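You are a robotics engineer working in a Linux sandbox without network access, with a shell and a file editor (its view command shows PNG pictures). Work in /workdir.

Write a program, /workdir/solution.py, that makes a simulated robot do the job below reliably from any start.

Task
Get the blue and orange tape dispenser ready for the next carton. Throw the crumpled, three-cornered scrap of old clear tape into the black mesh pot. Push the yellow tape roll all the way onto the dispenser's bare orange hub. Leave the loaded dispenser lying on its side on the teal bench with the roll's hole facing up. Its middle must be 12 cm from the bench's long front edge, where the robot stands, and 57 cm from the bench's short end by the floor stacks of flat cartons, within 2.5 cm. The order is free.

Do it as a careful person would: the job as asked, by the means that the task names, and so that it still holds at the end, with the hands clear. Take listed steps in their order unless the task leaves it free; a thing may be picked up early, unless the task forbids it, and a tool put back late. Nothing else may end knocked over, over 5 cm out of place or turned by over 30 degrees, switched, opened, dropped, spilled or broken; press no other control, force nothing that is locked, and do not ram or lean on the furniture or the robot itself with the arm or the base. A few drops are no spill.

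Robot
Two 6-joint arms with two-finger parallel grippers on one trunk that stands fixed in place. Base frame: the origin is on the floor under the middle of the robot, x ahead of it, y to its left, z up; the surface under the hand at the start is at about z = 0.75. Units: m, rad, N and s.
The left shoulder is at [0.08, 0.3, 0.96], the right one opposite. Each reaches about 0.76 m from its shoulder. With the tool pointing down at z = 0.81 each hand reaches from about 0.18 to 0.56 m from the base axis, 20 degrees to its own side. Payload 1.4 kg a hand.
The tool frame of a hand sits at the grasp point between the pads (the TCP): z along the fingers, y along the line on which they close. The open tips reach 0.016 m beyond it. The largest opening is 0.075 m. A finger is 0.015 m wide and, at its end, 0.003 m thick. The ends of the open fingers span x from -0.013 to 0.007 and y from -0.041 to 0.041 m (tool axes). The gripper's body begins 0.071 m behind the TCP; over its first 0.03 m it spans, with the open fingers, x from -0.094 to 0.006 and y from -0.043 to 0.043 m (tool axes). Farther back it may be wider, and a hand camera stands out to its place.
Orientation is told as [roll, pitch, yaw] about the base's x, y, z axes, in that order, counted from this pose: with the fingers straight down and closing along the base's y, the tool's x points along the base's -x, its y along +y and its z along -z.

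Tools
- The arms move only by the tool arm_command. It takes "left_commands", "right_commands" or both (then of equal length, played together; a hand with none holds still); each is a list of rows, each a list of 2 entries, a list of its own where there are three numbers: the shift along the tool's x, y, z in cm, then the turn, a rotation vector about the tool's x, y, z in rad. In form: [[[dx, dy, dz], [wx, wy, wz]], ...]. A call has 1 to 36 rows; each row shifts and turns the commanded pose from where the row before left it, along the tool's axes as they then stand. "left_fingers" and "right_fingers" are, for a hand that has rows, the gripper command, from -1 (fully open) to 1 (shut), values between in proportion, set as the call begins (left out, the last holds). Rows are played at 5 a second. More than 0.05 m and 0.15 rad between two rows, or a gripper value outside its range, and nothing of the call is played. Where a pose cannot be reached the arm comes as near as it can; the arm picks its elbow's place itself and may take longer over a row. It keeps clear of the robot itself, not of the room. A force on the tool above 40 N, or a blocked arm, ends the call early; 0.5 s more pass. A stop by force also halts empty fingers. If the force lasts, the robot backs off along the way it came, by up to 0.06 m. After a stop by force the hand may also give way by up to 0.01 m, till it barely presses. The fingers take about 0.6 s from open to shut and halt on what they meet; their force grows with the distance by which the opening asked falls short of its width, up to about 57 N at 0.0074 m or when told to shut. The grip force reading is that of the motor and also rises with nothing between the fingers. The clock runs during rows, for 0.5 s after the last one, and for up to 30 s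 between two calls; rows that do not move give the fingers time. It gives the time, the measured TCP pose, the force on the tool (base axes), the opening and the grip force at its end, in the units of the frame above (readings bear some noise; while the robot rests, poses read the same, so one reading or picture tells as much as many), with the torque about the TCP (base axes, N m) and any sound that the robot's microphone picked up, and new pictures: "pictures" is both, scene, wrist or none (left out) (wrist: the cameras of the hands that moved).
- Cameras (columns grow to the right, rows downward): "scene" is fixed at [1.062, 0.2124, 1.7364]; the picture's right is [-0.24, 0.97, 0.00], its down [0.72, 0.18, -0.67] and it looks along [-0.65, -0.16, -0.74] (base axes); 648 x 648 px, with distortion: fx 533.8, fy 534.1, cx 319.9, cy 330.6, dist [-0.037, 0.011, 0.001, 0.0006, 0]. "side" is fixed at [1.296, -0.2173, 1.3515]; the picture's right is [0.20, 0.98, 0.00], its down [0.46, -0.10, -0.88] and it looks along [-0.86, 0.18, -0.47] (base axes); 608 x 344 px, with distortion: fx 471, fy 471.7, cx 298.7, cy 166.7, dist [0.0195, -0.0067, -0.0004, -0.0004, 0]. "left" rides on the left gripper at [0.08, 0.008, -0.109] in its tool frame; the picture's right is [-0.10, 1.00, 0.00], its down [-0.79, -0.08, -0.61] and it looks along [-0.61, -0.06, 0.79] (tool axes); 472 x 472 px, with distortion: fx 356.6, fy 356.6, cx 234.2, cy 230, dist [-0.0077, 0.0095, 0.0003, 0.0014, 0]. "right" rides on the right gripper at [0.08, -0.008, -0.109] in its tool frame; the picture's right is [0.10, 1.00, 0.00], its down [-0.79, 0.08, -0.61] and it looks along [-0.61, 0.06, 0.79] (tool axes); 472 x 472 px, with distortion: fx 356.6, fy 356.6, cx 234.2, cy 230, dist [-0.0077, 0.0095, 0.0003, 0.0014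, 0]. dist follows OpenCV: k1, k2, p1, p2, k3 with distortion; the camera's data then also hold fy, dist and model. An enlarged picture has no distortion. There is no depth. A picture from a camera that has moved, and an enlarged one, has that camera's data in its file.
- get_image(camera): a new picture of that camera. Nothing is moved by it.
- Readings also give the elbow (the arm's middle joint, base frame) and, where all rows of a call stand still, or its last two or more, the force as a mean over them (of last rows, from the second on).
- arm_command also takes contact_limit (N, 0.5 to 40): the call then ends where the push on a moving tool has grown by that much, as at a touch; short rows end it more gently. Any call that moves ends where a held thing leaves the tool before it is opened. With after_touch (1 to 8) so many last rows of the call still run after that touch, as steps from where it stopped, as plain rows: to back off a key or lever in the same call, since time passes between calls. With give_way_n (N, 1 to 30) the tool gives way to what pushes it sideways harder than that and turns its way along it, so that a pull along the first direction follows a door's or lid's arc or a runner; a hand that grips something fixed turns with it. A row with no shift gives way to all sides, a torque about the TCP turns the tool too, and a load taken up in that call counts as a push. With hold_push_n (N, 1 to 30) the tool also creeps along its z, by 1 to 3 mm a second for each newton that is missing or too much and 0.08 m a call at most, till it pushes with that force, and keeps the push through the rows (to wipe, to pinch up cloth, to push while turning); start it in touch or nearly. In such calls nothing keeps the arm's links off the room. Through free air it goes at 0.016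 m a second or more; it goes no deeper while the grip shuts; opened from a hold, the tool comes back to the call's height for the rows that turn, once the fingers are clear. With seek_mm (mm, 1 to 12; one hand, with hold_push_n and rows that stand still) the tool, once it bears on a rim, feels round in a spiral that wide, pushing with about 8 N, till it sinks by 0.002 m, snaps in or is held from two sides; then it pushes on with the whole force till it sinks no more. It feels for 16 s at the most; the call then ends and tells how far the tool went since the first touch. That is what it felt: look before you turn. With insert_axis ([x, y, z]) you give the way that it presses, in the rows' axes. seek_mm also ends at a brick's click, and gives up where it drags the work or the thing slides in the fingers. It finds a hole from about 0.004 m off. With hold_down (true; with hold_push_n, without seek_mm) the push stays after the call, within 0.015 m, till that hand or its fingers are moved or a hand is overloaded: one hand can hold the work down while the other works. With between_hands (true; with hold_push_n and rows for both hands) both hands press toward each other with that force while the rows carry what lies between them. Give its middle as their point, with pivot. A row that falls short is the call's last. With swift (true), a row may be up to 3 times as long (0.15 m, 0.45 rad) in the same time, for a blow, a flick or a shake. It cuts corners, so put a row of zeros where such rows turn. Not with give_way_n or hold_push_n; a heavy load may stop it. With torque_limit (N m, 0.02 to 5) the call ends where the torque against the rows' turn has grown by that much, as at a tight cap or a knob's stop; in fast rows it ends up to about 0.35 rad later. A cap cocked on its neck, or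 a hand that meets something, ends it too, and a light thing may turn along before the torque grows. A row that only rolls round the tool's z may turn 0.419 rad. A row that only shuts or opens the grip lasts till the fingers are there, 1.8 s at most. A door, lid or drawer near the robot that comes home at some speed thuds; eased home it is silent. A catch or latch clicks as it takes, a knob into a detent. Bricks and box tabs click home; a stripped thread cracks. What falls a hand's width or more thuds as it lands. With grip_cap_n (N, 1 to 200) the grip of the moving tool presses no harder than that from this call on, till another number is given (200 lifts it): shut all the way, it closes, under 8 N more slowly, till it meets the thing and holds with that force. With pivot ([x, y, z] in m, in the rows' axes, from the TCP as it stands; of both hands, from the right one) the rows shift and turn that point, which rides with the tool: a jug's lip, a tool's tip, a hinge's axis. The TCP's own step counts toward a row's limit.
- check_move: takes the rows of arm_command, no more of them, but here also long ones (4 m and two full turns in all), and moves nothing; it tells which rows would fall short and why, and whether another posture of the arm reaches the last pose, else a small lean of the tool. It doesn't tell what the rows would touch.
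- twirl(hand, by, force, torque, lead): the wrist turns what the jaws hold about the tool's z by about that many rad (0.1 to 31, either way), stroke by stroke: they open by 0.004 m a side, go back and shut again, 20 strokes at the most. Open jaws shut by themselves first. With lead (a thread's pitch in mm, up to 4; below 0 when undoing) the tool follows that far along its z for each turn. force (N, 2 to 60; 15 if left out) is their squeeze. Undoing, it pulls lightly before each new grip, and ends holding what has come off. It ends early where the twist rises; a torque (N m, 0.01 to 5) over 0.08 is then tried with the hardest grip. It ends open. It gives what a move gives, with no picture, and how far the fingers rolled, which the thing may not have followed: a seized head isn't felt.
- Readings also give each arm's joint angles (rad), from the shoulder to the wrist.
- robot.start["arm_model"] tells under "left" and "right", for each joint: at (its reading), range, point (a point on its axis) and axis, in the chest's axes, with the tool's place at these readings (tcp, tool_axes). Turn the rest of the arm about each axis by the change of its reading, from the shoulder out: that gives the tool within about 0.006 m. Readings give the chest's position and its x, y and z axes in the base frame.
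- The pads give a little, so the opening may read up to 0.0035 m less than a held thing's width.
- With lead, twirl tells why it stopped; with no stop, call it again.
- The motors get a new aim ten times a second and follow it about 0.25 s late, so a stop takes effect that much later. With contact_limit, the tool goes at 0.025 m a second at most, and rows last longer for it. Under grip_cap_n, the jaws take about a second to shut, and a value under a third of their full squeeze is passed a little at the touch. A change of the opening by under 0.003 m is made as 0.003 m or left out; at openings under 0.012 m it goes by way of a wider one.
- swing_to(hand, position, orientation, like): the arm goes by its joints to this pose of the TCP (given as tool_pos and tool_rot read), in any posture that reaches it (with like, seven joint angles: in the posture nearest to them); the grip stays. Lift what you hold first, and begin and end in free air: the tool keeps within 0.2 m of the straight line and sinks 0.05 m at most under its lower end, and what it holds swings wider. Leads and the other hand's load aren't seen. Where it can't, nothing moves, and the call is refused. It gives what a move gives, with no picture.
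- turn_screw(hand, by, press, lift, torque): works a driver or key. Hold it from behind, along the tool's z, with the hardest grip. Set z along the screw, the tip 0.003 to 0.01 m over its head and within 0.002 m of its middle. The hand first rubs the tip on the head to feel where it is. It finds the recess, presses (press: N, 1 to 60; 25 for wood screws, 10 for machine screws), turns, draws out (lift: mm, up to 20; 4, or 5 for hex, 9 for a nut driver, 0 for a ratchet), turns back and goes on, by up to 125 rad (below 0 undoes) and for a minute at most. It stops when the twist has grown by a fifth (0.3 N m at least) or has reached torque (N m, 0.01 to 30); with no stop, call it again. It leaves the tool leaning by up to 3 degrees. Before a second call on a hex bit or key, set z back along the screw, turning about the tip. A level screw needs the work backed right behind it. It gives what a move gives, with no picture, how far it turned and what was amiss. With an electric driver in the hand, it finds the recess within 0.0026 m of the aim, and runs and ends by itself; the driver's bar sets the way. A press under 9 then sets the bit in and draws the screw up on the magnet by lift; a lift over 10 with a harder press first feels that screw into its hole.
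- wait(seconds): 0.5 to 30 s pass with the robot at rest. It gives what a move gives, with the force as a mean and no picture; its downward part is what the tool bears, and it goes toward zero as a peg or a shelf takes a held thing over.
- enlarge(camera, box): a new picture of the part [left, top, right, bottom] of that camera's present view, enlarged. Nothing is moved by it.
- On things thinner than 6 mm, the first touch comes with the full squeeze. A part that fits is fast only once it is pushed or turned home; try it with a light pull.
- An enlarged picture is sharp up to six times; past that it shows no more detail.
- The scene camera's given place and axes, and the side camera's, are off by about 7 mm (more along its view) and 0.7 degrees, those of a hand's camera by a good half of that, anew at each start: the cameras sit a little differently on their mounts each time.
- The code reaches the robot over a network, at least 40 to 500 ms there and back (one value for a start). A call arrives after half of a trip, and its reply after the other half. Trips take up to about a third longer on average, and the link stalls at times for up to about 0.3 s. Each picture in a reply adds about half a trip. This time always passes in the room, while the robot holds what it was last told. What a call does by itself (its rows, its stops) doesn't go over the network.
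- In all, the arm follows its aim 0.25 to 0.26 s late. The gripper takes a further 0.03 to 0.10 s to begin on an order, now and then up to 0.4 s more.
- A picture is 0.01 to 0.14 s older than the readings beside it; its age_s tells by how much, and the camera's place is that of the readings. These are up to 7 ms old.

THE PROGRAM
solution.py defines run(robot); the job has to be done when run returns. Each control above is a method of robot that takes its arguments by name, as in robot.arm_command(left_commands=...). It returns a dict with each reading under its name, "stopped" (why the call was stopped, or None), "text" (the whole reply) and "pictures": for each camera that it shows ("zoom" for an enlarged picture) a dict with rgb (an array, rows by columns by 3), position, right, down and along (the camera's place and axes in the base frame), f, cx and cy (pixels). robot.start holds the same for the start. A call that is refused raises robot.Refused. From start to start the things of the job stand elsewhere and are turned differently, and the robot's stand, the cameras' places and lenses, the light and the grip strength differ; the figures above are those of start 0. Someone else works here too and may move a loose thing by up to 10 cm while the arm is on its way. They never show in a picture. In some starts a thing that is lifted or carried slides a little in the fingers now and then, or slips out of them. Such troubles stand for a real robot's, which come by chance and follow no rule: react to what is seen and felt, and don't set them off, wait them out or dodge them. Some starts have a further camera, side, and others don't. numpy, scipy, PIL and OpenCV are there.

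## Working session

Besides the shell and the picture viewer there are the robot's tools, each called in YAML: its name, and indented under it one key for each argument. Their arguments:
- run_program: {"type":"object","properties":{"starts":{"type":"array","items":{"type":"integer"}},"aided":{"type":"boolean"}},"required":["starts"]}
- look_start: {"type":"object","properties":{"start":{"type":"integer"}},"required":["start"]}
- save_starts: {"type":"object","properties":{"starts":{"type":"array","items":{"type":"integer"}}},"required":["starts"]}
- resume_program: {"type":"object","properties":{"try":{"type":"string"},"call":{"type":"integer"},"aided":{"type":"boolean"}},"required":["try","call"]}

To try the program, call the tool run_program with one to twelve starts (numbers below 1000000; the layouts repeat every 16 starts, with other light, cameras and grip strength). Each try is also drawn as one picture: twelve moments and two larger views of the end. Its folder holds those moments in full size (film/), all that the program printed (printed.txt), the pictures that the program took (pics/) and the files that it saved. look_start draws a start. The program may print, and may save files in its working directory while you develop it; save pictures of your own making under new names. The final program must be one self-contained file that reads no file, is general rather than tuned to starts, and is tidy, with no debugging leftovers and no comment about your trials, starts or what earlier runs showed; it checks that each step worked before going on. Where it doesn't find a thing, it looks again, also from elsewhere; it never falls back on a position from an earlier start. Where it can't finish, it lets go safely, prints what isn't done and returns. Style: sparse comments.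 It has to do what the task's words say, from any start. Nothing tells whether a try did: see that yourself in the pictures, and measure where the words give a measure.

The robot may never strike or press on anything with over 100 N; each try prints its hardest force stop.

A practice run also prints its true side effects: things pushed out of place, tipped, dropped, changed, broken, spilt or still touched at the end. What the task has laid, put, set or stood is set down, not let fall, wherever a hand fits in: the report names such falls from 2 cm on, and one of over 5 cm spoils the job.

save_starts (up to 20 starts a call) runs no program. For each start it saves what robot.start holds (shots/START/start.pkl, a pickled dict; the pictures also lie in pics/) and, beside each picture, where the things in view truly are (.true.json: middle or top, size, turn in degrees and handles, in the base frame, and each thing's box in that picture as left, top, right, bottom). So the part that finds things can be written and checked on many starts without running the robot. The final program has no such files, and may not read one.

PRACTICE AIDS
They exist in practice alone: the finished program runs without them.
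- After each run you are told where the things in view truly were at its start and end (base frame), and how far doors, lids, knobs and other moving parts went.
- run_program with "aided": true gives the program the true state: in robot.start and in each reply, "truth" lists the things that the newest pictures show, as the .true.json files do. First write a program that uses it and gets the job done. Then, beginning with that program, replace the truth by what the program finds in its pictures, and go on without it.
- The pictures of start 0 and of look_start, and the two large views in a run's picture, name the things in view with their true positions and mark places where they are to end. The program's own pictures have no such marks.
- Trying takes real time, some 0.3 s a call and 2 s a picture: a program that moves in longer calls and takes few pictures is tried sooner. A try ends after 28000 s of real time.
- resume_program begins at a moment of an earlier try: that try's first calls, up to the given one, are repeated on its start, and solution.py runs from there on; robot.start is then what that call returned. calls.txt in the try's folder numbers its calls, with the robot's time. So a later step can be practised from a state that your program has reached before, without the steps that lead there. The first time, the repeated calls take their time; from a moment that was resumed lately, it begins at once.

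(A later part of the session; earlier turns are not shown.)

View /workdir/v/m0.png

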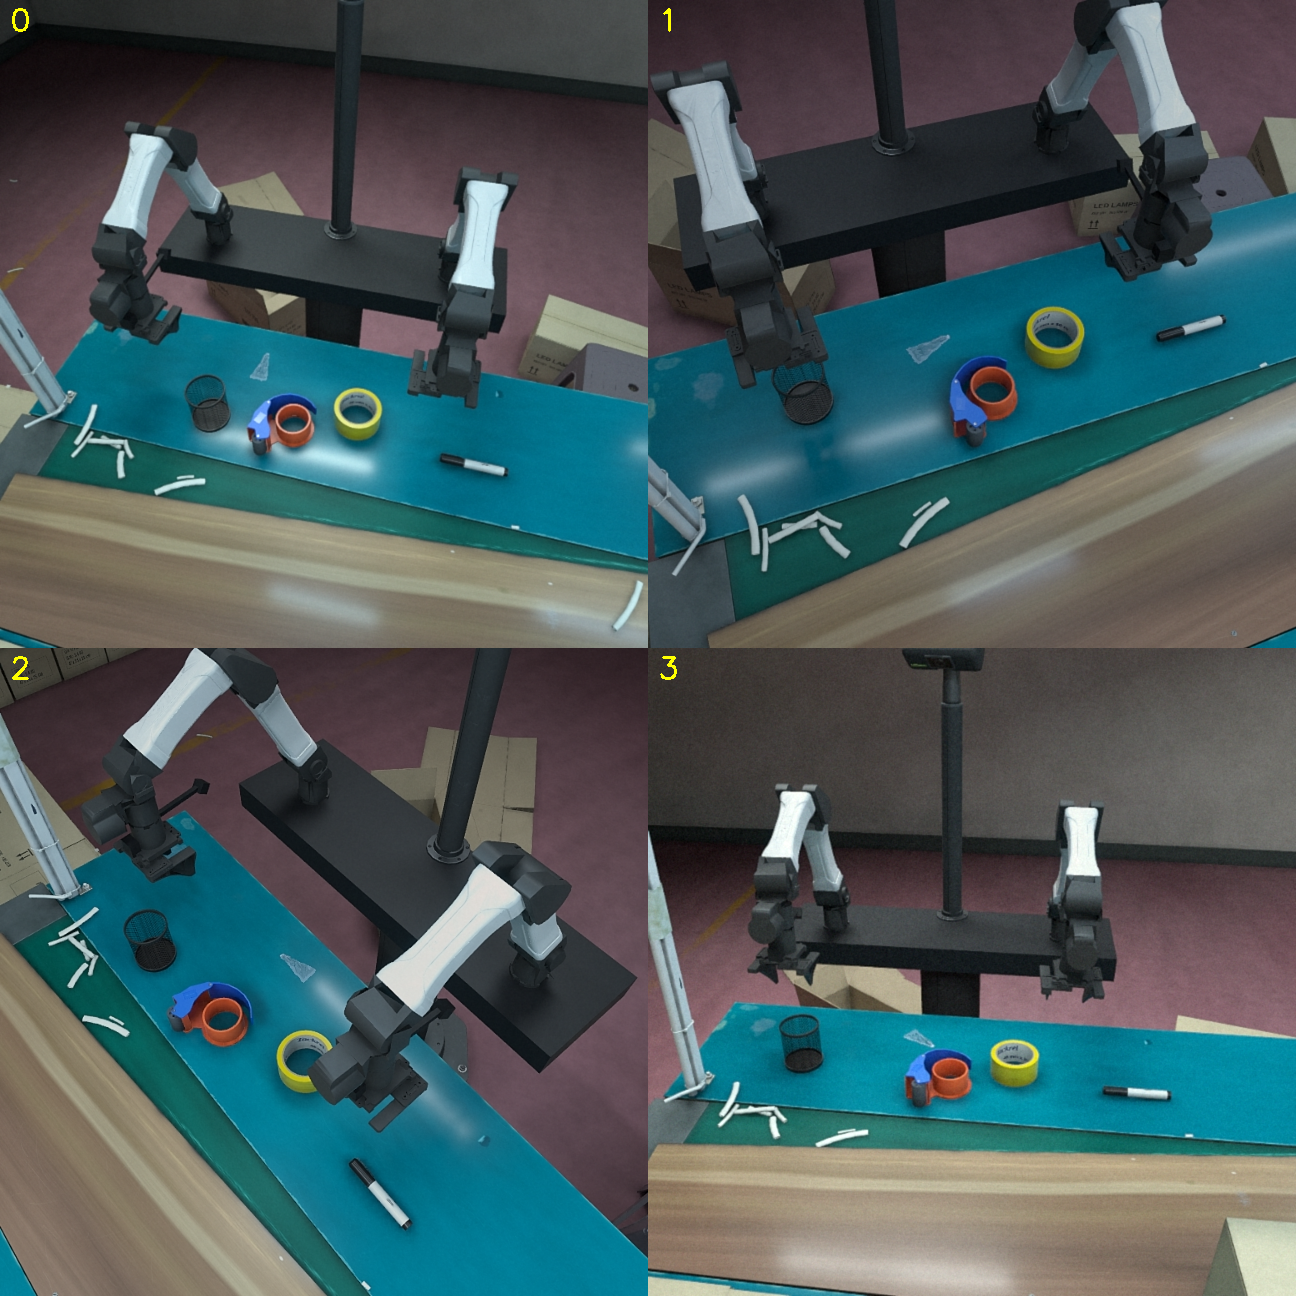

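View /workdir/v/m1.png

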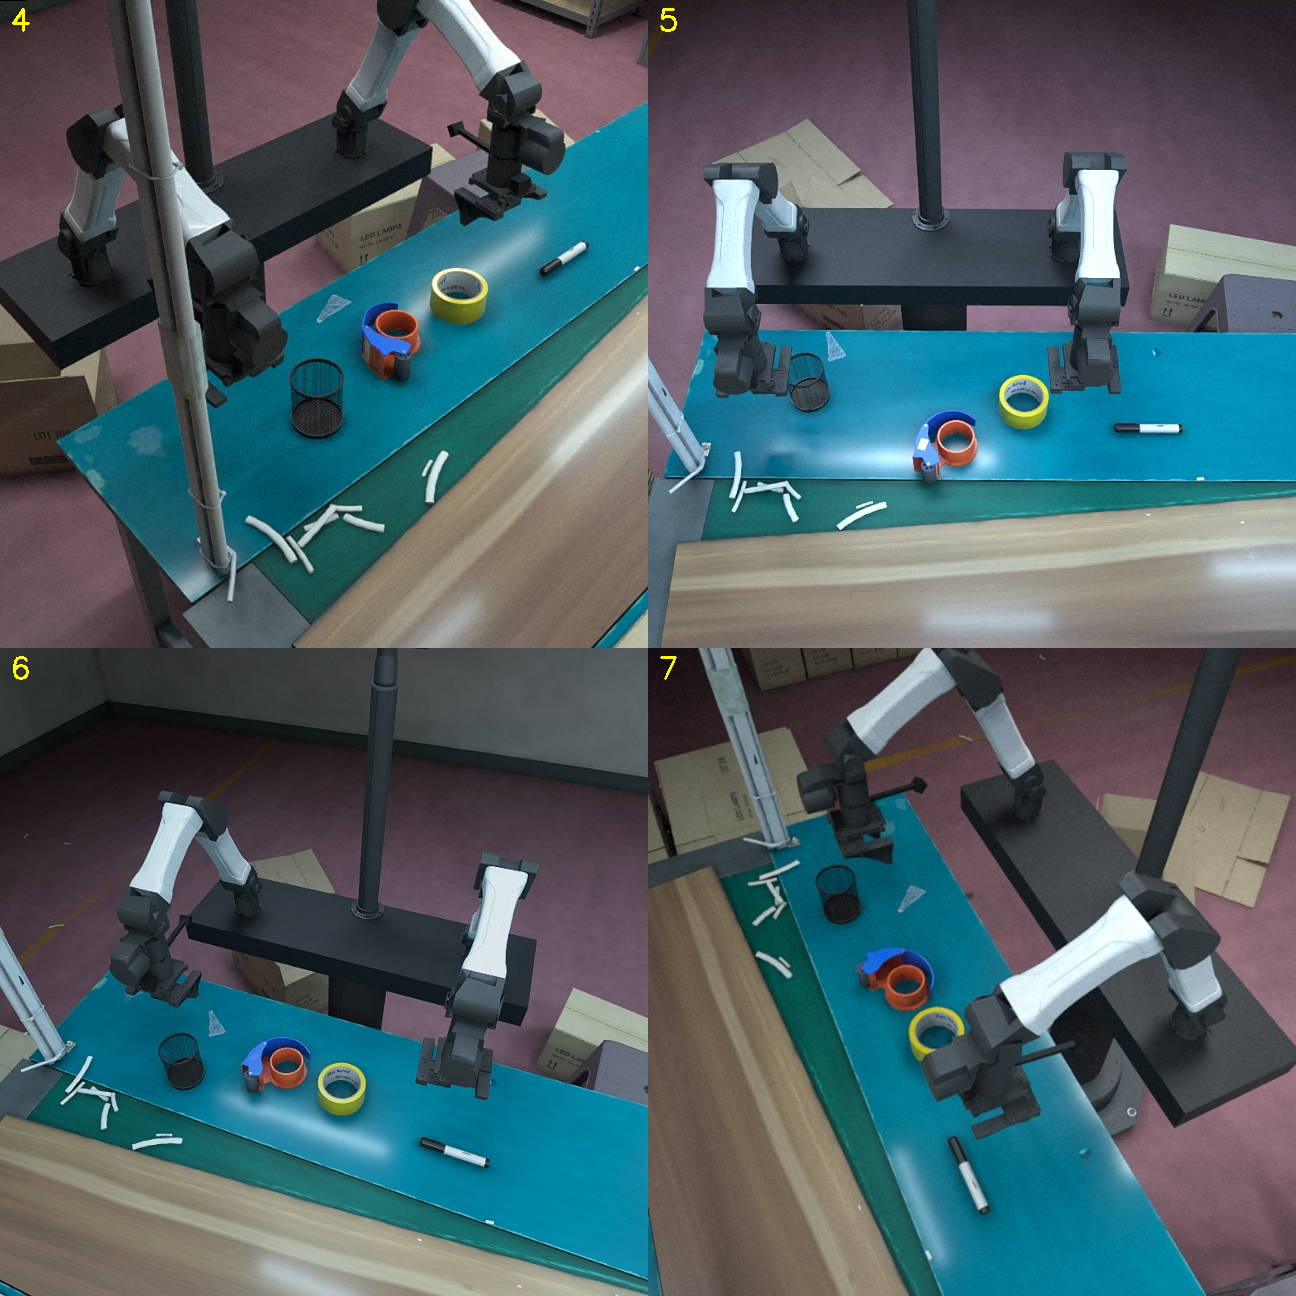

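View /workdir/v/m2.png

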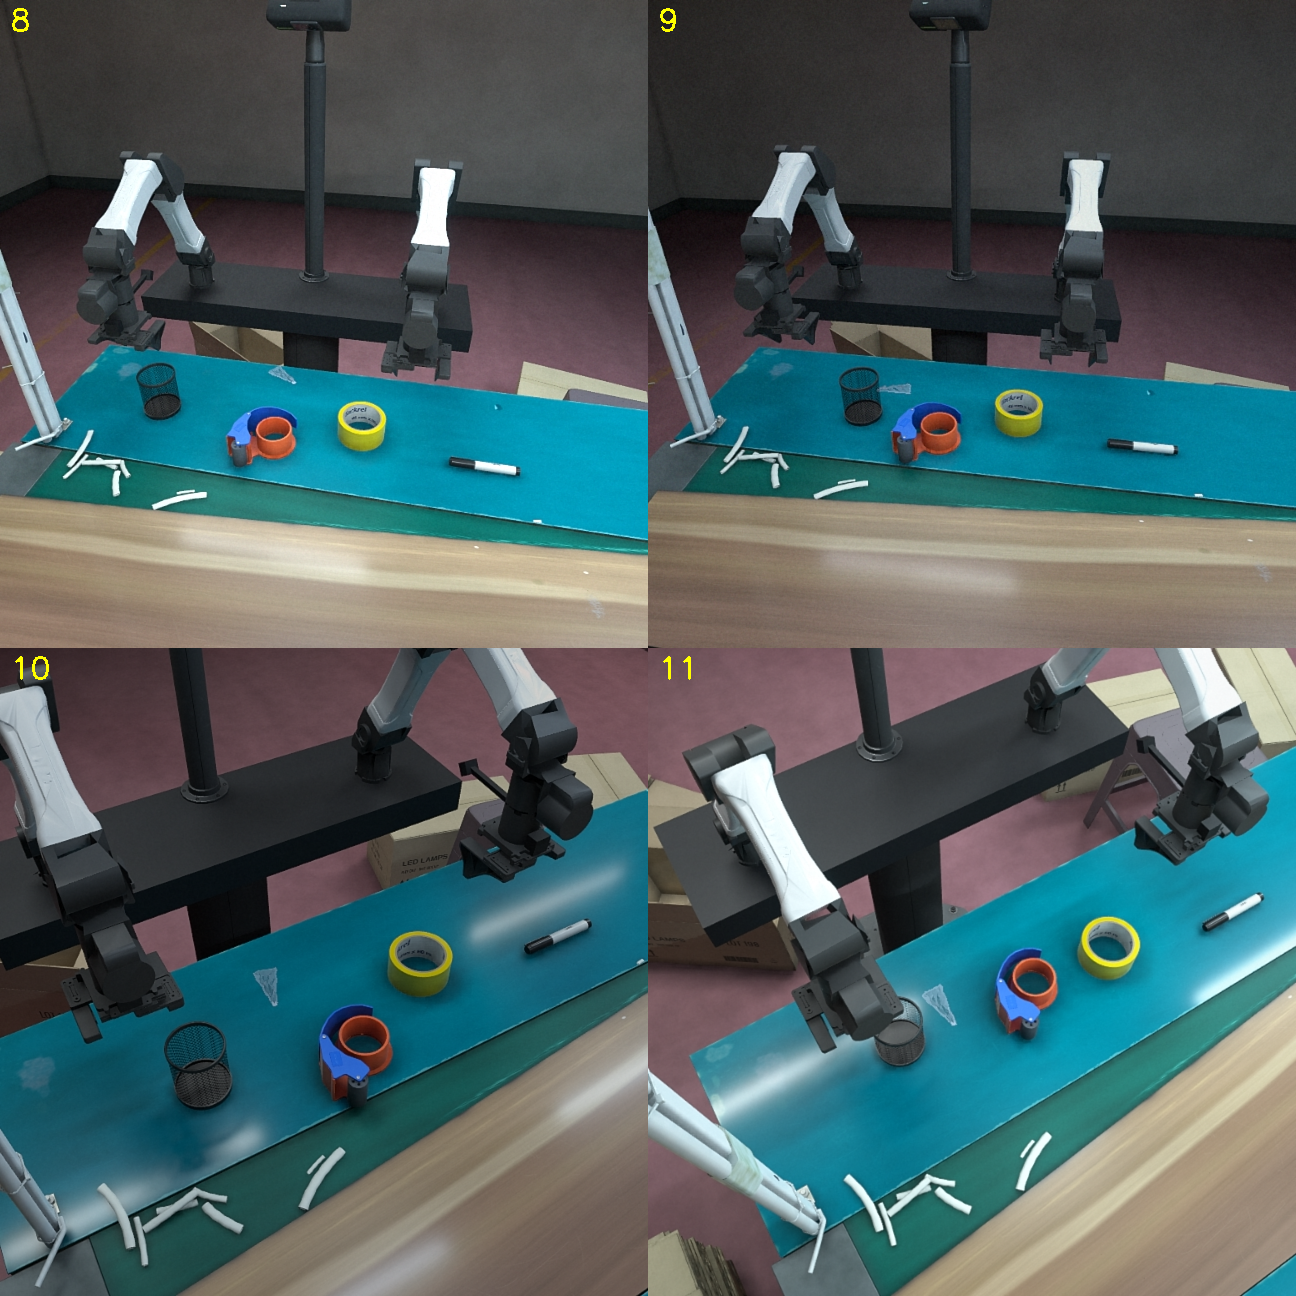

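View /workdir/v/m3.png

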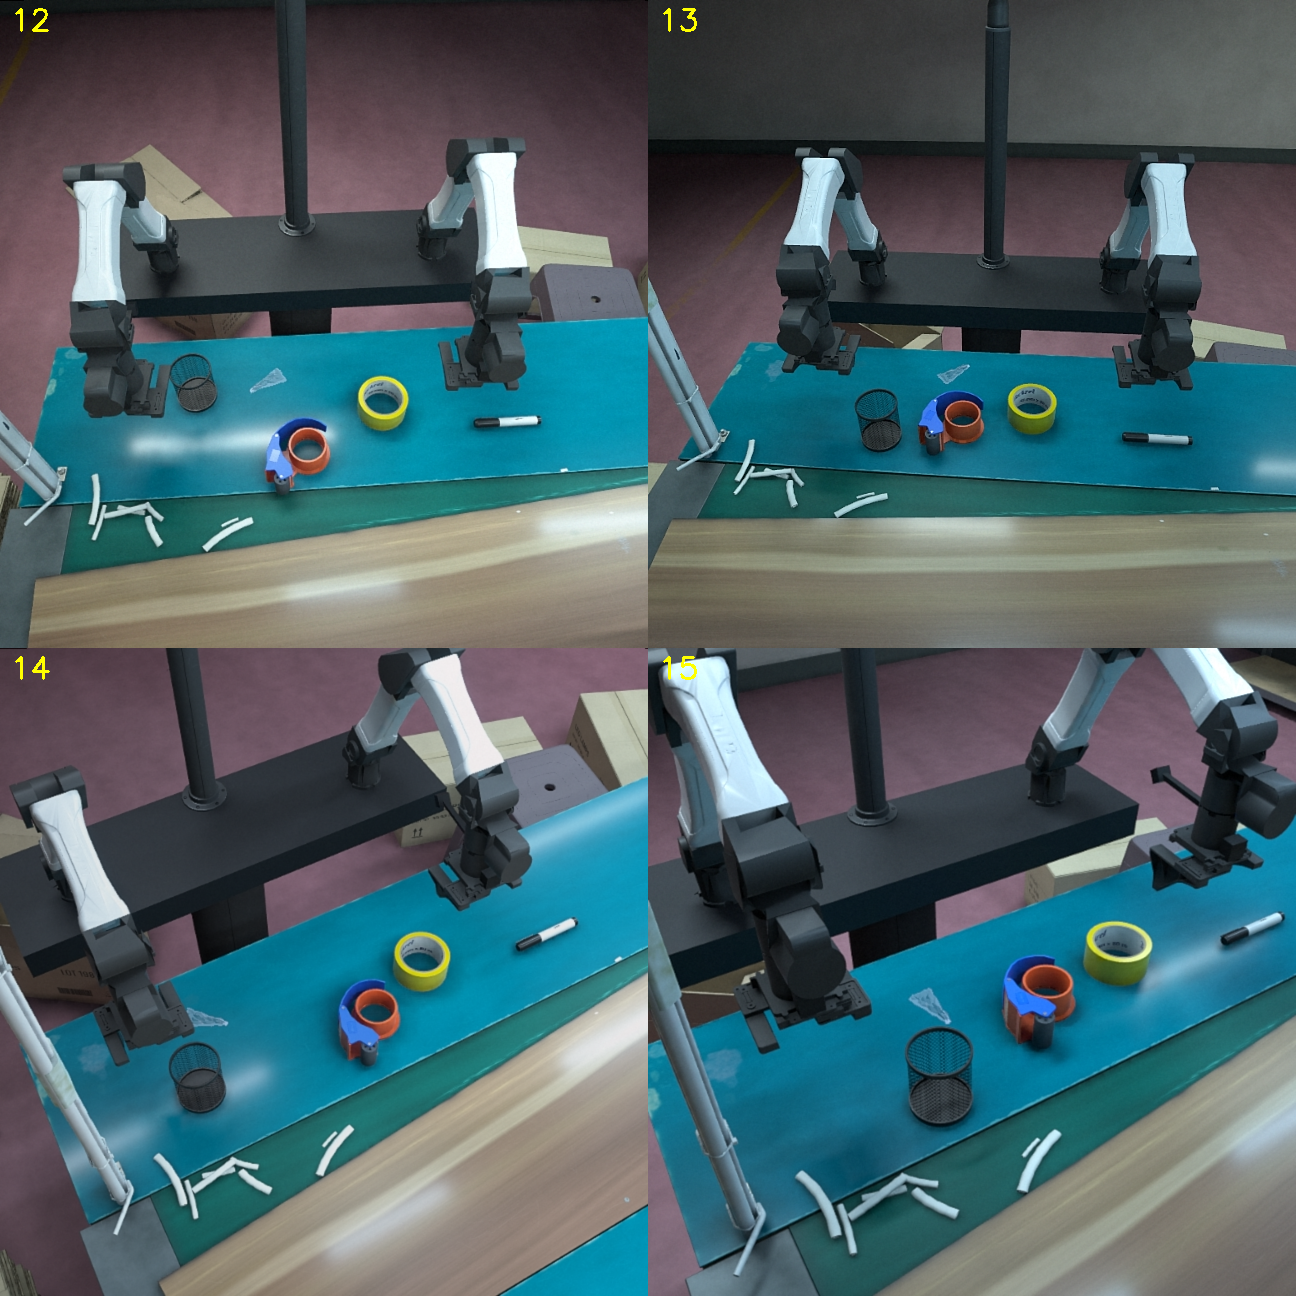

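```bash
cd /workdir; cat > tab.py <<'E'
import json,glob,sys
for i in map(int,sys.argv[1:]):
    T={}
    for f in sorted(glob.glob(f'shots/{i}/pics/*.true.json')):
        for t in json.load(open(f))['things']:
            T[(t['name'],'top' in t, tuple(t.get('centre',t.get('top'))))]=t
    print('--',i)
    for k,t in sorted(T.items()):
        if 'sleeve' in k[0] or (k[0]=='pen pot' and k[1]): continue
        print('  ',k[0],k[2],t.get('size',''),t.get('yaw',''),t.get('tilt',''),t.get('pivot',''))
E
python3 tab.py $(seq 0 15)
```

```text
-- 0
   crumpled tape scrap (0.361, -0.091, 0.755) [0.039, 0.082, 0.011] -90.0 0 
   marker pen (0.5, 0.4, 0.759) [0.135, 0.02, 0.018] -90.0 0 
   new tape roll (0.45, 0.15, 0.774) [0.099, 0.099, 0.048] -90.0 0 
   pen pot (0.519, -0.156, 0.799) [0.08, 0.08, 0.098] -122.0 0 
   tape brake (0.465, 0.003, 0.78)    [0.49, -0.032, 0.78]
   tape dispenser (0.517, 0.0, 0.78) [0.14, 0.09, 0.059] 118.0 0 
   tape hub (0.506, 0.025, 0.773)    [0.506, 0.025, 0.78]
   teal bench mat (0.43, 0.07, 0.75) [1.04, 0.34] -90.0  
-- 1
   crumpled tape scrap (0.384, -0.057, 0.755) [0.039, 0.082, 0.011] -164.0 0 
   marker pen (0.5, 0.4, 0.759) [0.135, 0.02, 0.018] -90.0 0 
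   new tape roll (0.45, 0.15, 0.774) [0.099, 0.099, 0.048] -90.0 0 
   pen pot (0.43, -0.284, 0.799) [0.08, 0.08, 0.098] 39.0 0 
   tape brake (0.476, -0.012, 0.78)    [0.501, -0.047, 0.78]
   tape dispenser (0.528, -0.015, 0.78) [0.14, 0.09, 0.059] 118.0 0 
   tape hub (0.517, 0.01, 0.773)    [0.517, 0.01, 0.78]
   teal bench mat (0.43, 0.07, 0.75) [1.04, 0.34] -90.0  
-- 2
   crumpled tape scrap (0.327, -0.034, 0.755) [0.039, 0.082, 0.011] 10.0 0 
   marker pen (0.5, 0.4, 0.759) [0.135, 0.02, 0.018] -90.0 0 
   new tape roll (0.45, 0.15, 0.774) [0.099, 0.099, 0.048] -90.0 0 
   pen pot (0.526, -0.232, 0.799) [0.08, 0.08, 0.098] 61.0 0 
   tape brake (0.472, -0.034, 0.78)    [0.497, -0.069, 0.78]
   tape dispenser (0.524, -0.037, 0.78) [0.14, 0.09, 0.059] 118.0 0 
   tape hub (0.513, -0.012, 0.773)    [0.513, -0.012, 0.78]
   teal bench mat (0.43, 0.07, 0.75) [1.04, 0.34] -90.0  
-- 3
   crumpled tape scrap (0.406, -0.015, 0.755) [0.039, 0.082, 0.011] 144.0 0 
   marker pen (0.55, 0.45, 0.759) [0.135, 0.02, 0.018] -90.0 0 
   new tape roll (0.5, 0.2, 0.774) [0.099, 0.099, 0.048] -90.0 0 
   pen pot (0.519, -0.251, 0.799) [0.08, 0.08, 0.098] 152.0 0 
   pressure roller (0.627, 0.019, 0.78)    [0.627, 0.019, 0.78]
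   tape brake (0.52, 0.05, 0.78)    [0.545, 0.015, 0.78]
   tape dispenser (0.572, 0.047, 0.78) [0.14, 0.09, 0.059] 118.0 0 
   tape hub (0.561, 0.072, 0.773)    [0.561, 0.072, 0.78]
   teal bench mat (0.48, 0.12, 0.75) [1.04, 0.34] -90.0  
-- 4
   crumpled tape scrap (0.306, 0.021, 0.755) [0.039, 0.082, 0.011] 15.0 0 
   marker pen (0.5, 0.45, 0.759) [0.135, 0.02, 0.018] -90.0 0 
   new tape roll (0.45, 0.2, 0.774) [0.099, 0.099, 0.048] -90.0 0 
   pen pot (0.485, -0.169, 0.799) [0.08, 0.08, 0.098] -56.0 0 
   pressure roller (0.509, -0.004, 0.78)    [0.509, -0.004, 0.78]
   tape brake (0.402, 0.027, 0.78)    [0.427, -0.008, 0.78]
   tape dispenser (0.454, 0.024, 0.78) [0.14, 0.09, 0.059] 118.0 0 
   tape hub (0.443, 0.049, 0.773)    [0.443, 0.049, 0.78]
   teal bench mat (0.43, 0.12, 0.75) [1.04, 0.34] -90.0  
-- 5
   crumpled tape scrap (0.243, -0.209, 0.755) [0.039, 0.082, 0.011] -67.0 0 
   marker pen (0.45, 0.45, 0.759) [0.135, 0.02, 0.018] -90.0 0 
   new tape roll (0.4, 0.2, 0.774) [0.099, 0.099, 0.048] -90.0 0 
   pen pot (0.374, -0.239, 0.799) [0.08, 0.08, 0.098] 117.0 0 
   tape brake (0.452, 0.041, 0.78)    [0.478, 0.007, 0.78]
   tape dispenser (0.503, 0.041, 0.78) [0.14, 0.09, 0.059] 120.0 0 
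   tape hub (0.491, 0.065, 0.773)    [0.491, 0.065, 0.78]
   teal bench mat (0.38, 0.12, 0.75) [1.04, 0.34] -90.0  
-- 6
   crumpled tape scrap (0.368, -0.251, 0.755) [0.039, 0.082, 0.011] -49.0 0 
   marker pen (0.5, 0.35, 0.759) [0.135, 0.02, 0.018] -90.0 0 
   new tape roll (0.45, 0.1, 0.774) [0.099, 0.099, 0.048] -90.0 0 
   pen pot (0.522, -0.236, 0.799) [0.08, 0.08, 0.098] -142.0 0 
   pressure roller (0.503, -0.083, 0.78)    [0.503, -0.083, 0.78]
   tape brake (0.396, -0.052, 0.78)    [0.421, -0.087, 0.78]
   tape dispenser (0.448, -0.055, 0.78) [0.14, 0.09, 0.059] 118.0 0 
   tape hub (0.437, -0.03, 0.773)    [0.437, -0.03, 0.78]
   teal bench mat (0.43, 0.02, 0.75) [1.04, 0.34] -90.0  
-- 7
   crumpled tape scrap (0.368, -0.253, 0.755) [0.039, 0.082, 0.011] 127.0 0 
   marker pen (0.5, 0.35, 0.759) [0.135, 0.02, 0.018] -90.0 0 
   new tape roll (0.45, 0.1, 0.774) [0.099, 0.099, 0.048] -90.0 0 
   pen pot (0.51, -0.286, 0.799) [0.08, 0.08, 0.098] -6.0 0 
   pressure roller (0.526, -0.082, 0.78)    [0.526, -0.082, 0.78]
   tape brake (0.419, -0.051, 0.78)    [0.444, -0.086, 0.78]
   tape dispenser (0.471, -0.054, 0.78) [0.14, 0.09, 0.059] 118.0 0 
   tape hub (0.46, -0.029, 0.773)    [0.46, -0.029, 0.78]
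   teal bench mat (0.43, 0.02, 0.75) [1.04, 0.34] -90.0  
-- 8
   crumpled tape scrap (0.289, -0.009, 0.755) [0.039, 0.082, 0.011] 146.0 0 
   marker pen (0.5, 0.45, 0.759) [0.135, 0.02, 0.018] -90.0 0 
   new tape roll (0.45, 0.2, 0.774) [0.099, 0.099, 0.048] -90.0 0 
   pen pot (0.457, -0.248, 0.799) [0.08, 0.08, 0.098] 166.0 0 
   pressure roller (0.58, -0.025, 0.78)    [0.58, -0.025, 0.78]
   tape brake (0.473, 0.006, 0.78)    [0.498, -0.029, 0.78]
   tape dispenser (0.525, 0.003, 0.78) [0.14, 0.09, 0.059] 118.0 0 
   tape hub (0.514, 0.028, 0.773)    [0.514, 0.028, 0.78]
   teal bench mat (0.43, 0.12, 0.75) [1.04, 0.34] -90.0  
-- 9
   crumpled tape scrap (0.38, -0.093, 0.755) [0.039, 0.082, 0.011] 14.0 0 
   marker pen (0.5, 0.45, 0.759) [0.135, 0.02, 0.018] -90.0 0 
   new tape roll (0.45, 0.2, 0.774) [0.099, 0.099, 0.048] -90.0 0 
   pen pot (0.476, -0.134, 0.799) [0.08, 0.08, 0.098] 7.0 0 
   tape brake (0.49, 0.023, 0.78)    [0.515, -0.012, 0.78]
   tape dispenser (0.542, 0.02, 0.78) [0.14, 0.09, 0.059] 118.0 0 
   tape hub (0.531, 0.045, 0.773)    [0.531, 0.045, 0.78]
   teal bench mat (0.43, 0.12, 0.75) [1.04, 0.34] -90.0  
-- 10
   crumpled tape scrap (0.359, -0.073, 0.755) [0.039, 0.082, 0.011] 77.0 0 
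   marker pen (0.5, 0.4, 0.759) [0.135, 0.02, 0.018] -90.0 0 
   new tape roll (0.45, 0.15, 0.774) [0.099, 0.099, 0.048] -90.0 0 
   pen pot (0.48, -0.238, 0.799) [0.08, 0.08, 0.098] -96.0 0 
   tape brake (0.5, -0.032, 0.78)    [0.526, -0.067, 0.78]
   tape dispenser (0.552, -0.034, 0.78) [0.14, 0.09, 0.059] 120.0 0 
   tape hub (0.54, -0.009, 0.773)    [0.54, -0.009, 0.78]
   teal bench mat (0.43, 0.07, 0.75) [1.04, 0.34] -90.0  
-- 11
   crumpled tape scrap (0.439, -0.148, 0.755) [0.039, 0.082, 0.011] 91.0 0 
   marker pen (0.55, 0.4, 0.759) [0.135, 0.02, 0.018] -90.0 0 
   new tape roll (0.5, 0.15, 0.774) [0.099, 0.099, 0.048] -90.0 0 
   pen pot (0.461, -0.241, 0.799) [0.08, 0.08, 0.098] 83.0 0 
   pressure roller (0.554, -0.051, 0.78)    [0.554, -0.051, 0.78]
   tape brake (0.447, -0.02, 0.78)    [0.472, -0.055, 0.78]
   tape dispenser (0.499, -0.023, 0.78) [0.14, 0.09, 0.059] 118.0 0 
   tape hub (0.488, 0.002, 0.773)    [0.488, 0.002, 0.78]
   teal bench mat (0.48, 0.07, 0.75) [1.04, 0.34] -90.0  
-- 12
   crumpled tape scrap (0.321, -0.084, 0.755) [0.039, 0.082, 0.011] 30.0 0 
   marker pen (0.45, 0.4, 0.759) [0.135, 0.02, 0.018] -90.0 0 
   new tape roll (0.4, 0.15, 0.774) [0.099, 0.099, 0.048] -90.0 0 
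   pen pot (0.344, -0.228, 0.799) [0.08, 0.08, 0.098] 14.0 0 
   tape dispenser (0.502, -0.031, 0.78) [0.14, 0.09, 0.059] 120.0 0 
   tape hub (0.49, -0.006, 0.773)    [0.49, -0.006, 0.78]
   teal bench mat (0.38, 0.07, 0.75) [1.04, 0.34] -90.0  
-- 13
   crumpled tape scrap (0.277, -0.072, 0.755) [0.039, 0.082, 0.011] -139.0 0 
   marker pen (0.45, 0.35, 0.759) [0.135, 0.02, 0.018] -90.0 0 
   new tape roll (0.4, 0.1, 0.774) [0.099, 0.099, 0.048] -90.0 0 
   pen pot (0.477, -0.203, 0.799) [0.08, 0.08, 0.098] -85.0 0 
   pressure roller (0.507, -0.093, 0.78)    [0.507, -0.093, 0.78]
   tape brake (0.4, -0.062, 0.78)    [0.425, -0.097, 0.78]
   tape dispenser (0.452, -0.065, 0.78) [0.14, 0.09, 0.059] 118.0 0 
   tape hub (0.441, -0.04, 0.773)    [0.441, -0.04, 0.78]
   teal bench mat (0.38, 0.02, 0.75) [1.04, 0.34] -90.0  
-- 14
   crumpled tape scrap (0.363, -0.192, 0.755) [0.039, 0.082, 0.011] 142.0 0 
   marker pen (0.5, 0.45, 0.759) [0.135, 0.02, 0.018] -90.0 0 
   new tape roll (0.45, 0.2, 0.774) [0.099, 0.099, 0.048] -90.0 0 
   pen pot (0.488, -0.255, 0.799) [0.08, 0.08, 0.098] 111.0 0 
   pressure roller (0.57, 0.02, 0.78)    [0.57, 0.02, 0.78]
   tape brake (0.463, 0.051, 0.78)    [0.488, 0.016, 0.78]
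   tape dispenser (0.515, 0.048, 0.78) [0.14, 0.09, 0.059] 118.0 0 
   tape hub (0.504, 0.073, 0.773)    [0.504, 0.073, 0.78]
   teal bench mat (0.43, 0.12, 0.75) [1.04, 0.34] -90.0  
-- 15
   crumpled tape scrap (0.339, -0.092, 0.755) [0.039, 0.082, 0.011] 96.0 0 
   marker pen (0.45, 0.45, 0.759) [0.135, 0.02, 0.018] -90.0 0 
   new tape roll (0.4, 0.2, 0.774) [0.099, 0.099, 0.048] -90.0 0 
   pen pot (0.498, -0.168, 0.799) [0.08, 0.08, 0.098] -78.0 0 
   tape brake (0.374, 0.034, 0.78)    [0.399, -0.001, 0.78]
   tape dispenser (0.426, 0.031, 0.78) [0.14, 0.09, 0.059] 118.0 0 
   tape hub (0.415, 0.056, 0.773)    [0.415, 0.056, 0.78]
   teal bench mat (0.38, 0.12, 0.75) [1.04, 0.34] -90.0  
```

```bash
cd /workdir; cat > solution.py <<'E'
import numpy as np, cv2
def run(robot):
    T={t['name']:t for t in robot.start['truth'] if 'centre' in t} if isinstance(robot.start['truth'],list) else None
    print(type(robot.start['truth']), str(robot.start['truth'])[:600])
    for cam in ['scene','side']:
        p=robot.start['pictures'][cam]
        for n in ['tape dispenser','new tape roll','crumpled tape scrap','pen pot']:
            d=np.array(T[n]['centre'])-p['position']
            z=d@p['along']; u=p['cx']+p['f']*(d@p['right'])/z; v=p['cy']+p['f']*(d@p['down'])/z
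            h=55
            r=robot.enlarge(camera=cam,box=[int(u-h),int(v-h),int(u+h),int(v+h)])
            z=r['pictures']['zoom']
            print(r['time'] if 'time' in r else None, list(r), {k:(v if k!='rgb' else v.shape) for k,v in z.items()})
    print(r['text'])
    r=robot.enlarge(camera='scene',box=[0,0,648,648]); print(r['pictures']['zoom']['rgb'].shape)
    r=robot.enlarge(camera='scene',box=[100,100,500,300]); print(r['pictures']['zoom']['rgb'].shape)
    r=robot.enlarge(camera='left',box=[100,100,300,300]); print(r['pictures']['zoom']['rgb'].shape)
    r=robot.wait(seconds=0.5); print(r['text'])
E
```

```text
(no output)
```

run_program:
  starts: [15]
  aided: true

```text
start 15: the program ran to its end; ended at 5 s after 12 calls; force stops 0; side effects: none; picture: runs/002_start15/film.png
truly, at the start (base frame, m): crumpled tape scrap middle [0.339, -0.092, 0.755], turned 96.0 degrees; pen pot top [0.498, -0.168, 0.754], turned -78.0 degrees; tape hub middle [0.415, 0.056, 0.773], turned to -0.1 degrees (shut 0.0, open 360.0); tape dispenser middle [0.426, 0.031, 0.78], turned 118.0 degrees; teal bench mat top [0.38, 0.12, 0.75], turned -90.0 degrees; new tape roll middle [0.4, 0.2, 0.774], turned -90.0 degrees; pen pot middle [0.498, -0.168, 0.799], turned -78.0 degrees; marker pen middle [0.45, 0.45, 0.759], turned -90.0 degrees; sleeve offcut middle [0.555, -0.36, 0.751], turned -90.0 degrees; sleeve offcut middle [0.582, -0.298, 0.75], turned -89.0 degrees; sleeve offcut middle [0.58, -0.289, 0.747], turned -90.0 degrees; sleeve offcut middle [0.585, -0.246, 0.747], turned -90.0 degrees; sleeve offcut middle [0.599, -0.345, 0.747], turned -90.0 degrees; sleeve offcut middle [0.621, -0.244, 0.747], turned -90.0 degrees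; tape brake middle [0.374, 0.034, 0.78], turned to -0.0 degrees (shut 0.0, open 7.0); sleeve snippet middle [0.558, 0.536, 0.751], turned -90.0 degrees
truly, at the end (base frame, m): crumpled tape scrap middle [0.339, -0.092, 0.755], turned 96.0 degrees; pen pot top [0.498, -0.168, 0.754], turned -78.0 degrees; tape hub middle [0.415, 0.056, 0.773], turned to -0.1 degrees (shut 0.0, open 360.0); tape dispenser middle [0.426, 0.031, 0.78], turned 118.0 degrees; teal bench mat top [0.38, 0.12, 0.75], turned -90.0 degrees; new tape roll middle [0.4, 0.2, 0.774], turned -90.0 degrees; pen pot middle [0.498, -0.168, 0.799], turned -78.0 degrees; marker pen middle [0.45, 0.45, 0.759], turned -90.0 degrees; sleeve offcut middle [0.555, -0.36, 0.751], turned -90.0 degrees; sleeve offcut middle [0.582, -0.298, 0.75], turned -89.0 degrees; sleeve offcut middle [0.58, -0.289, 0.747], turned -90.0 degrees; sleeve offcut middle [0.585, -0.246, 0.747], turned -90.0 degrees; sleeve offcut middle [0.599, -0.345, 0.747], turned -90.0 degrees; sleeve offcut middle [0.621, -0.244, 0.747], turned -90.0 degrees; tape brake middle [0.374, 0.034, 0.78], turned to -0.0 degrees (shut 0.0, open 7.0); sleeve snippet middle [0.558, 0.536, 0.751], turned -90.0 degrees
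truly, parts that move: tape hub turns from 0 (shut) to 360 (open) degrees: -0.1 at the start, -0.1 to -0.1 on the way, -0.1 at the end; tape brake turns from 0 (shut) to 7 (open) degrees: -0 at the start, -0 to -0 on the way, -0 at the end
'right': array([0.5196, 0.8544, 0.    ]), 'down': array([ 0.5664, -0.3444, -0.7487]), 'along': array([-0.6397,  0.389 , -0.6629]), 'f': 4277.1, 'cx': 482.7, 'cy': -284.8, 'age_s': 0.017, 'rgb': (648, 648, 3)}
None ['stopped', 'text', '3.15 times; it has an f, cx and cy of its own', 'truth', 'pictures'] {'position': array([1.2904, 0.3304, 1.2871]), 'right': array([-0.2445,  0.9697,  0.    ]), 'down': array([ 0.3202,  0.0807, -0.9439]), 'along': array([-0.9152, -0.2308, -0.3303]), 'f': 1483.9, 'cx': 419.3, 'cy': -82.8, 'age_s': 0.018, 'rgb': (346, 608, 3)}
None ['stopped', 'text', '3.15 times; it has an f, cx and cy of its own', 'truth', 'pictures'] {'position': array([1.2904, 0.3304, 1.2871]), 'right': array([-0.2445,  0.9697,  0.    ]), 'down': array([ 0.3202,  0.0807, -0.9439]), 'along': array([-0.9152, -0.2308, -0.3303]), 'f': 1485.0, 'cx': 170.6, 'cy': -101.9, 'age_s': 0.033, 'rgb': (346, 608, 3)}
None ['stopped', 'text', '3.15 times; it has an f, cx and cy of its own', 'truth', 'pictures'] {'position': array([1.2904, 0.3304, 1.2871]), 'right': array([-0.2445,  0.9697,  0.    ]), 'down': array([ 0.3202,  0.0807, -0.9439]), 'along': array([-0.9152, -0.2308, -0.3303]), 'f': 1483.9, 'cx': 535.6, 'cy': -38.8, 'age_s': 0.032, 'rgb': (346, 608, 3)}
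None ['stopped', 'text', '3.15 times; it has an f, cx and cy of its own', 'truth', 'pictures'] {'position': array([1.2904, 0.3304, 1.2871]), 'right': array([-0.2445,  0.9697,  0.    ]), 'down': array([ 0.3202,  0.0807, -0.9439]), 'along': array([-0.9152, -0.2308, -0.3303]), 'f': 1483.9, 'cx': 733.3, 'cy': -73.1, 'age_s': 0.041, 'rgb': (346, 608, 3)}
3.15 times; it has an f, cx and cy of its own
(648, 648, 3)
(648, 648, 3)
(472, 472, 3)
time: 4.6
left_tool_pos: [0.398, 0.2995, 0.8846]
left_tool_rot: [0.007, -0.003, -0.011]
left_ft_force: [0.4, -0.6, -0.5]
left_mean force: [0.02, -0.12, -0.01]
left_wrist_torque: [-0.02, -0.01, 0.01]
left_opening: 0.075
left_gripper_force: 0.0
left_joint angles: [0.005, 0.468, 0.0, 1.627, 1.044, 1.578, -0.005]
left_elbow: [0.1991, 0.2989, 1.1959]
right_tool_pos: [0.3967, -0.3021, 0.8842]
right_tool_rot: [-0.005, 0.002, 0.003]
right_ft_force: [0.0, 0.0, 0.0]
right_mean force: [-0.1, -0.12, -0.07]
right_wrist_torque: [0.0, -0.01, -0.04]
right_opening: 0.075
right_gripper_force: 0.1
right_joint angles: [-0.003, 0.468, 0.0, 1.63, 1.047, 1.576, -0.005]
right_elbow: [0.199, -0.3, 1.1959]
chest position: [-0.0001, 0.0001, 0.96]
chest axes: [[1.0, 0.0, 0.0], [0.0, 1.0, 0.0], [0.0, 0.0, 1.0]]
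```

```bash
cd /workdir; ls runs/002_start15 runs/002_start15/pics; head -c 1500 runs/002_start15/printed.txt; cat runs/002_start15/calls.txt; cat > mm.py <<'E'
import sys,cv2,numpy as np
# mm.py out cols size files...
out,cols,sz=sys.argv[1],int(sys.argv[2]),int(sys.argv[3]); ims=[]
for f in sys.argv[4:]:
    im=cv2.imread(f); s=sz/max(im.shape[:2]); im=cv2.resize(im,None,fx=s,fy=s,interpolation=cv2.INTER_AREA if s<1 else cv2.INTER_CUBIC)
    c=np.zeros((sz,sz,3),np.uint8); c[:im.shape[0],:im.shape[1]]=im[:sz,:sz]
    p=f.split('/'); lab=(p[1] if p[0]=='runs' else '')+' '+p[-1][:-4]
    cv2.putText(c,lab,(4,14),0,0.45,(0,255,255),1); ims.append(c)
while len(ims)%cols: ims.append(np.zeros_like(ims[0]))
cv2.imwrite(out,np.vstack([np.hstack(ims[i:i+cols]) for i in range(0,len(ims),cols)]))
E
python3 mm.py v/a.png 3 560 $(ls runs/002_start15/pics/*zoom*.png | head -6)
```

```text
runs/002_start15:
calls.txt
film
film.png
pics
printed.txt
solution.py

runs/002_start15/pics:
000_left.json
000_left.png
000_right.json
000_right.png
000_scene.json
000_scene.png
000_side.json
000_side.png
001_zoom.json
001_zoom.png
002_zoom.json
002_zoom.png
003_zoom.json
003_zoom.png
004_zoom.json
004_zoom.png
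005_zoom.json
005_zoom.png
006_zoom.json
006_zoom.png
007_zoom.json
007_zoom.png
008_zoom.json
008_zoom.png
009_zoom.json
009_zoom.png
010_zoom.json
010_zoom.png
011_zoom.json
011_zoom.png
<class 'list'> [{'name': 'crumpled tape scrap', 'centre': [0.339, -0.092, 0.755], 'size': [0.039, 0.082, 0.011], 'yaw': 96.0, 'tilt': 0, 'foot_top_z': [0.75, 0.761]}, {'name': 'pen pot', 'top': [0.498, -0.168, 0.754], 'size': [0.055, 0.055], 'yaw': -78.0}, {'name': 'tape hub', 'centre': [0.415, 0.056, 0.773], 'moves': 'turns', 'axis': [0.0, 0.0, 1.0], 'pivot': [0.415, 0.056, 0.78], 'now': -0.1, 'shut_open': [0.0, 360.0]}, {'name': 'tape dispenser', 'centre': [0.426, 0.031, 0.78], 'size': [0.14, 0.09, 0.059], 'yaw': 118.0, 'tilt': 0, 'foot_top_z': [0.75, 0.809]}, {'name': 'teal bench mat', 'top': [0.38, 0.12,
None ['stopped', 'text', '5.89 times; it has an f, cx and cy of its own', 'truth', 'pictures'] {'position': array([ 1.0209, -0.4475,  1.496 ]), 'right': array([0.5196, 0.8544, 0.    ]), 'down': array([ 0.5664, -0.3444, -0.7487]), 'along': array([-0.6397,  0.389 , -0.6629]), 'f': 4280.3, 'cx': -83.3, 'cy': 186.4, 'age_s': 0.033, 'rgb': (648, 648, 3)}
None ['stopped', 'text', '5.86 times; it has an f, cx and cy of its own', 'truth', 'pictures'] {'position': array([ 1.0209, -0.4475,  1.496 ]), 'right': array([0.5196, 0.8544, 0.    ]), 'down': array([ 0.5664, -0.3444, -0.7487]), 'along': array([-0.6397,  0.389 , -0.6629]), 'f': 4260.9, 'cx': -545.8, 'cy': 457.1, 'age_s': 0.042, 'rgb': (648, 648, 3)}
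None ['stopped', 'text', '5.89 times; it has an f, cx and cy of its own', 'truth', 'pictures'] {'position': array([ 1.0209, -0.4475,  1.496 ]), 'right': array([0.5196, 0.8544, 0. 1 0.1 s enlarge
2 0.5 s enlarge
3 0.8 s enlarge
4 1.1 s enlarge
5 1.4 s enlarge
6 1.8 s enlarge
7 2.0 s enlarge
8 2.4 s enlarge
9 2.7 s enlarge
10 3.0 s enlarge
11 3.3 s enlarge
12 4.6 s wait
```

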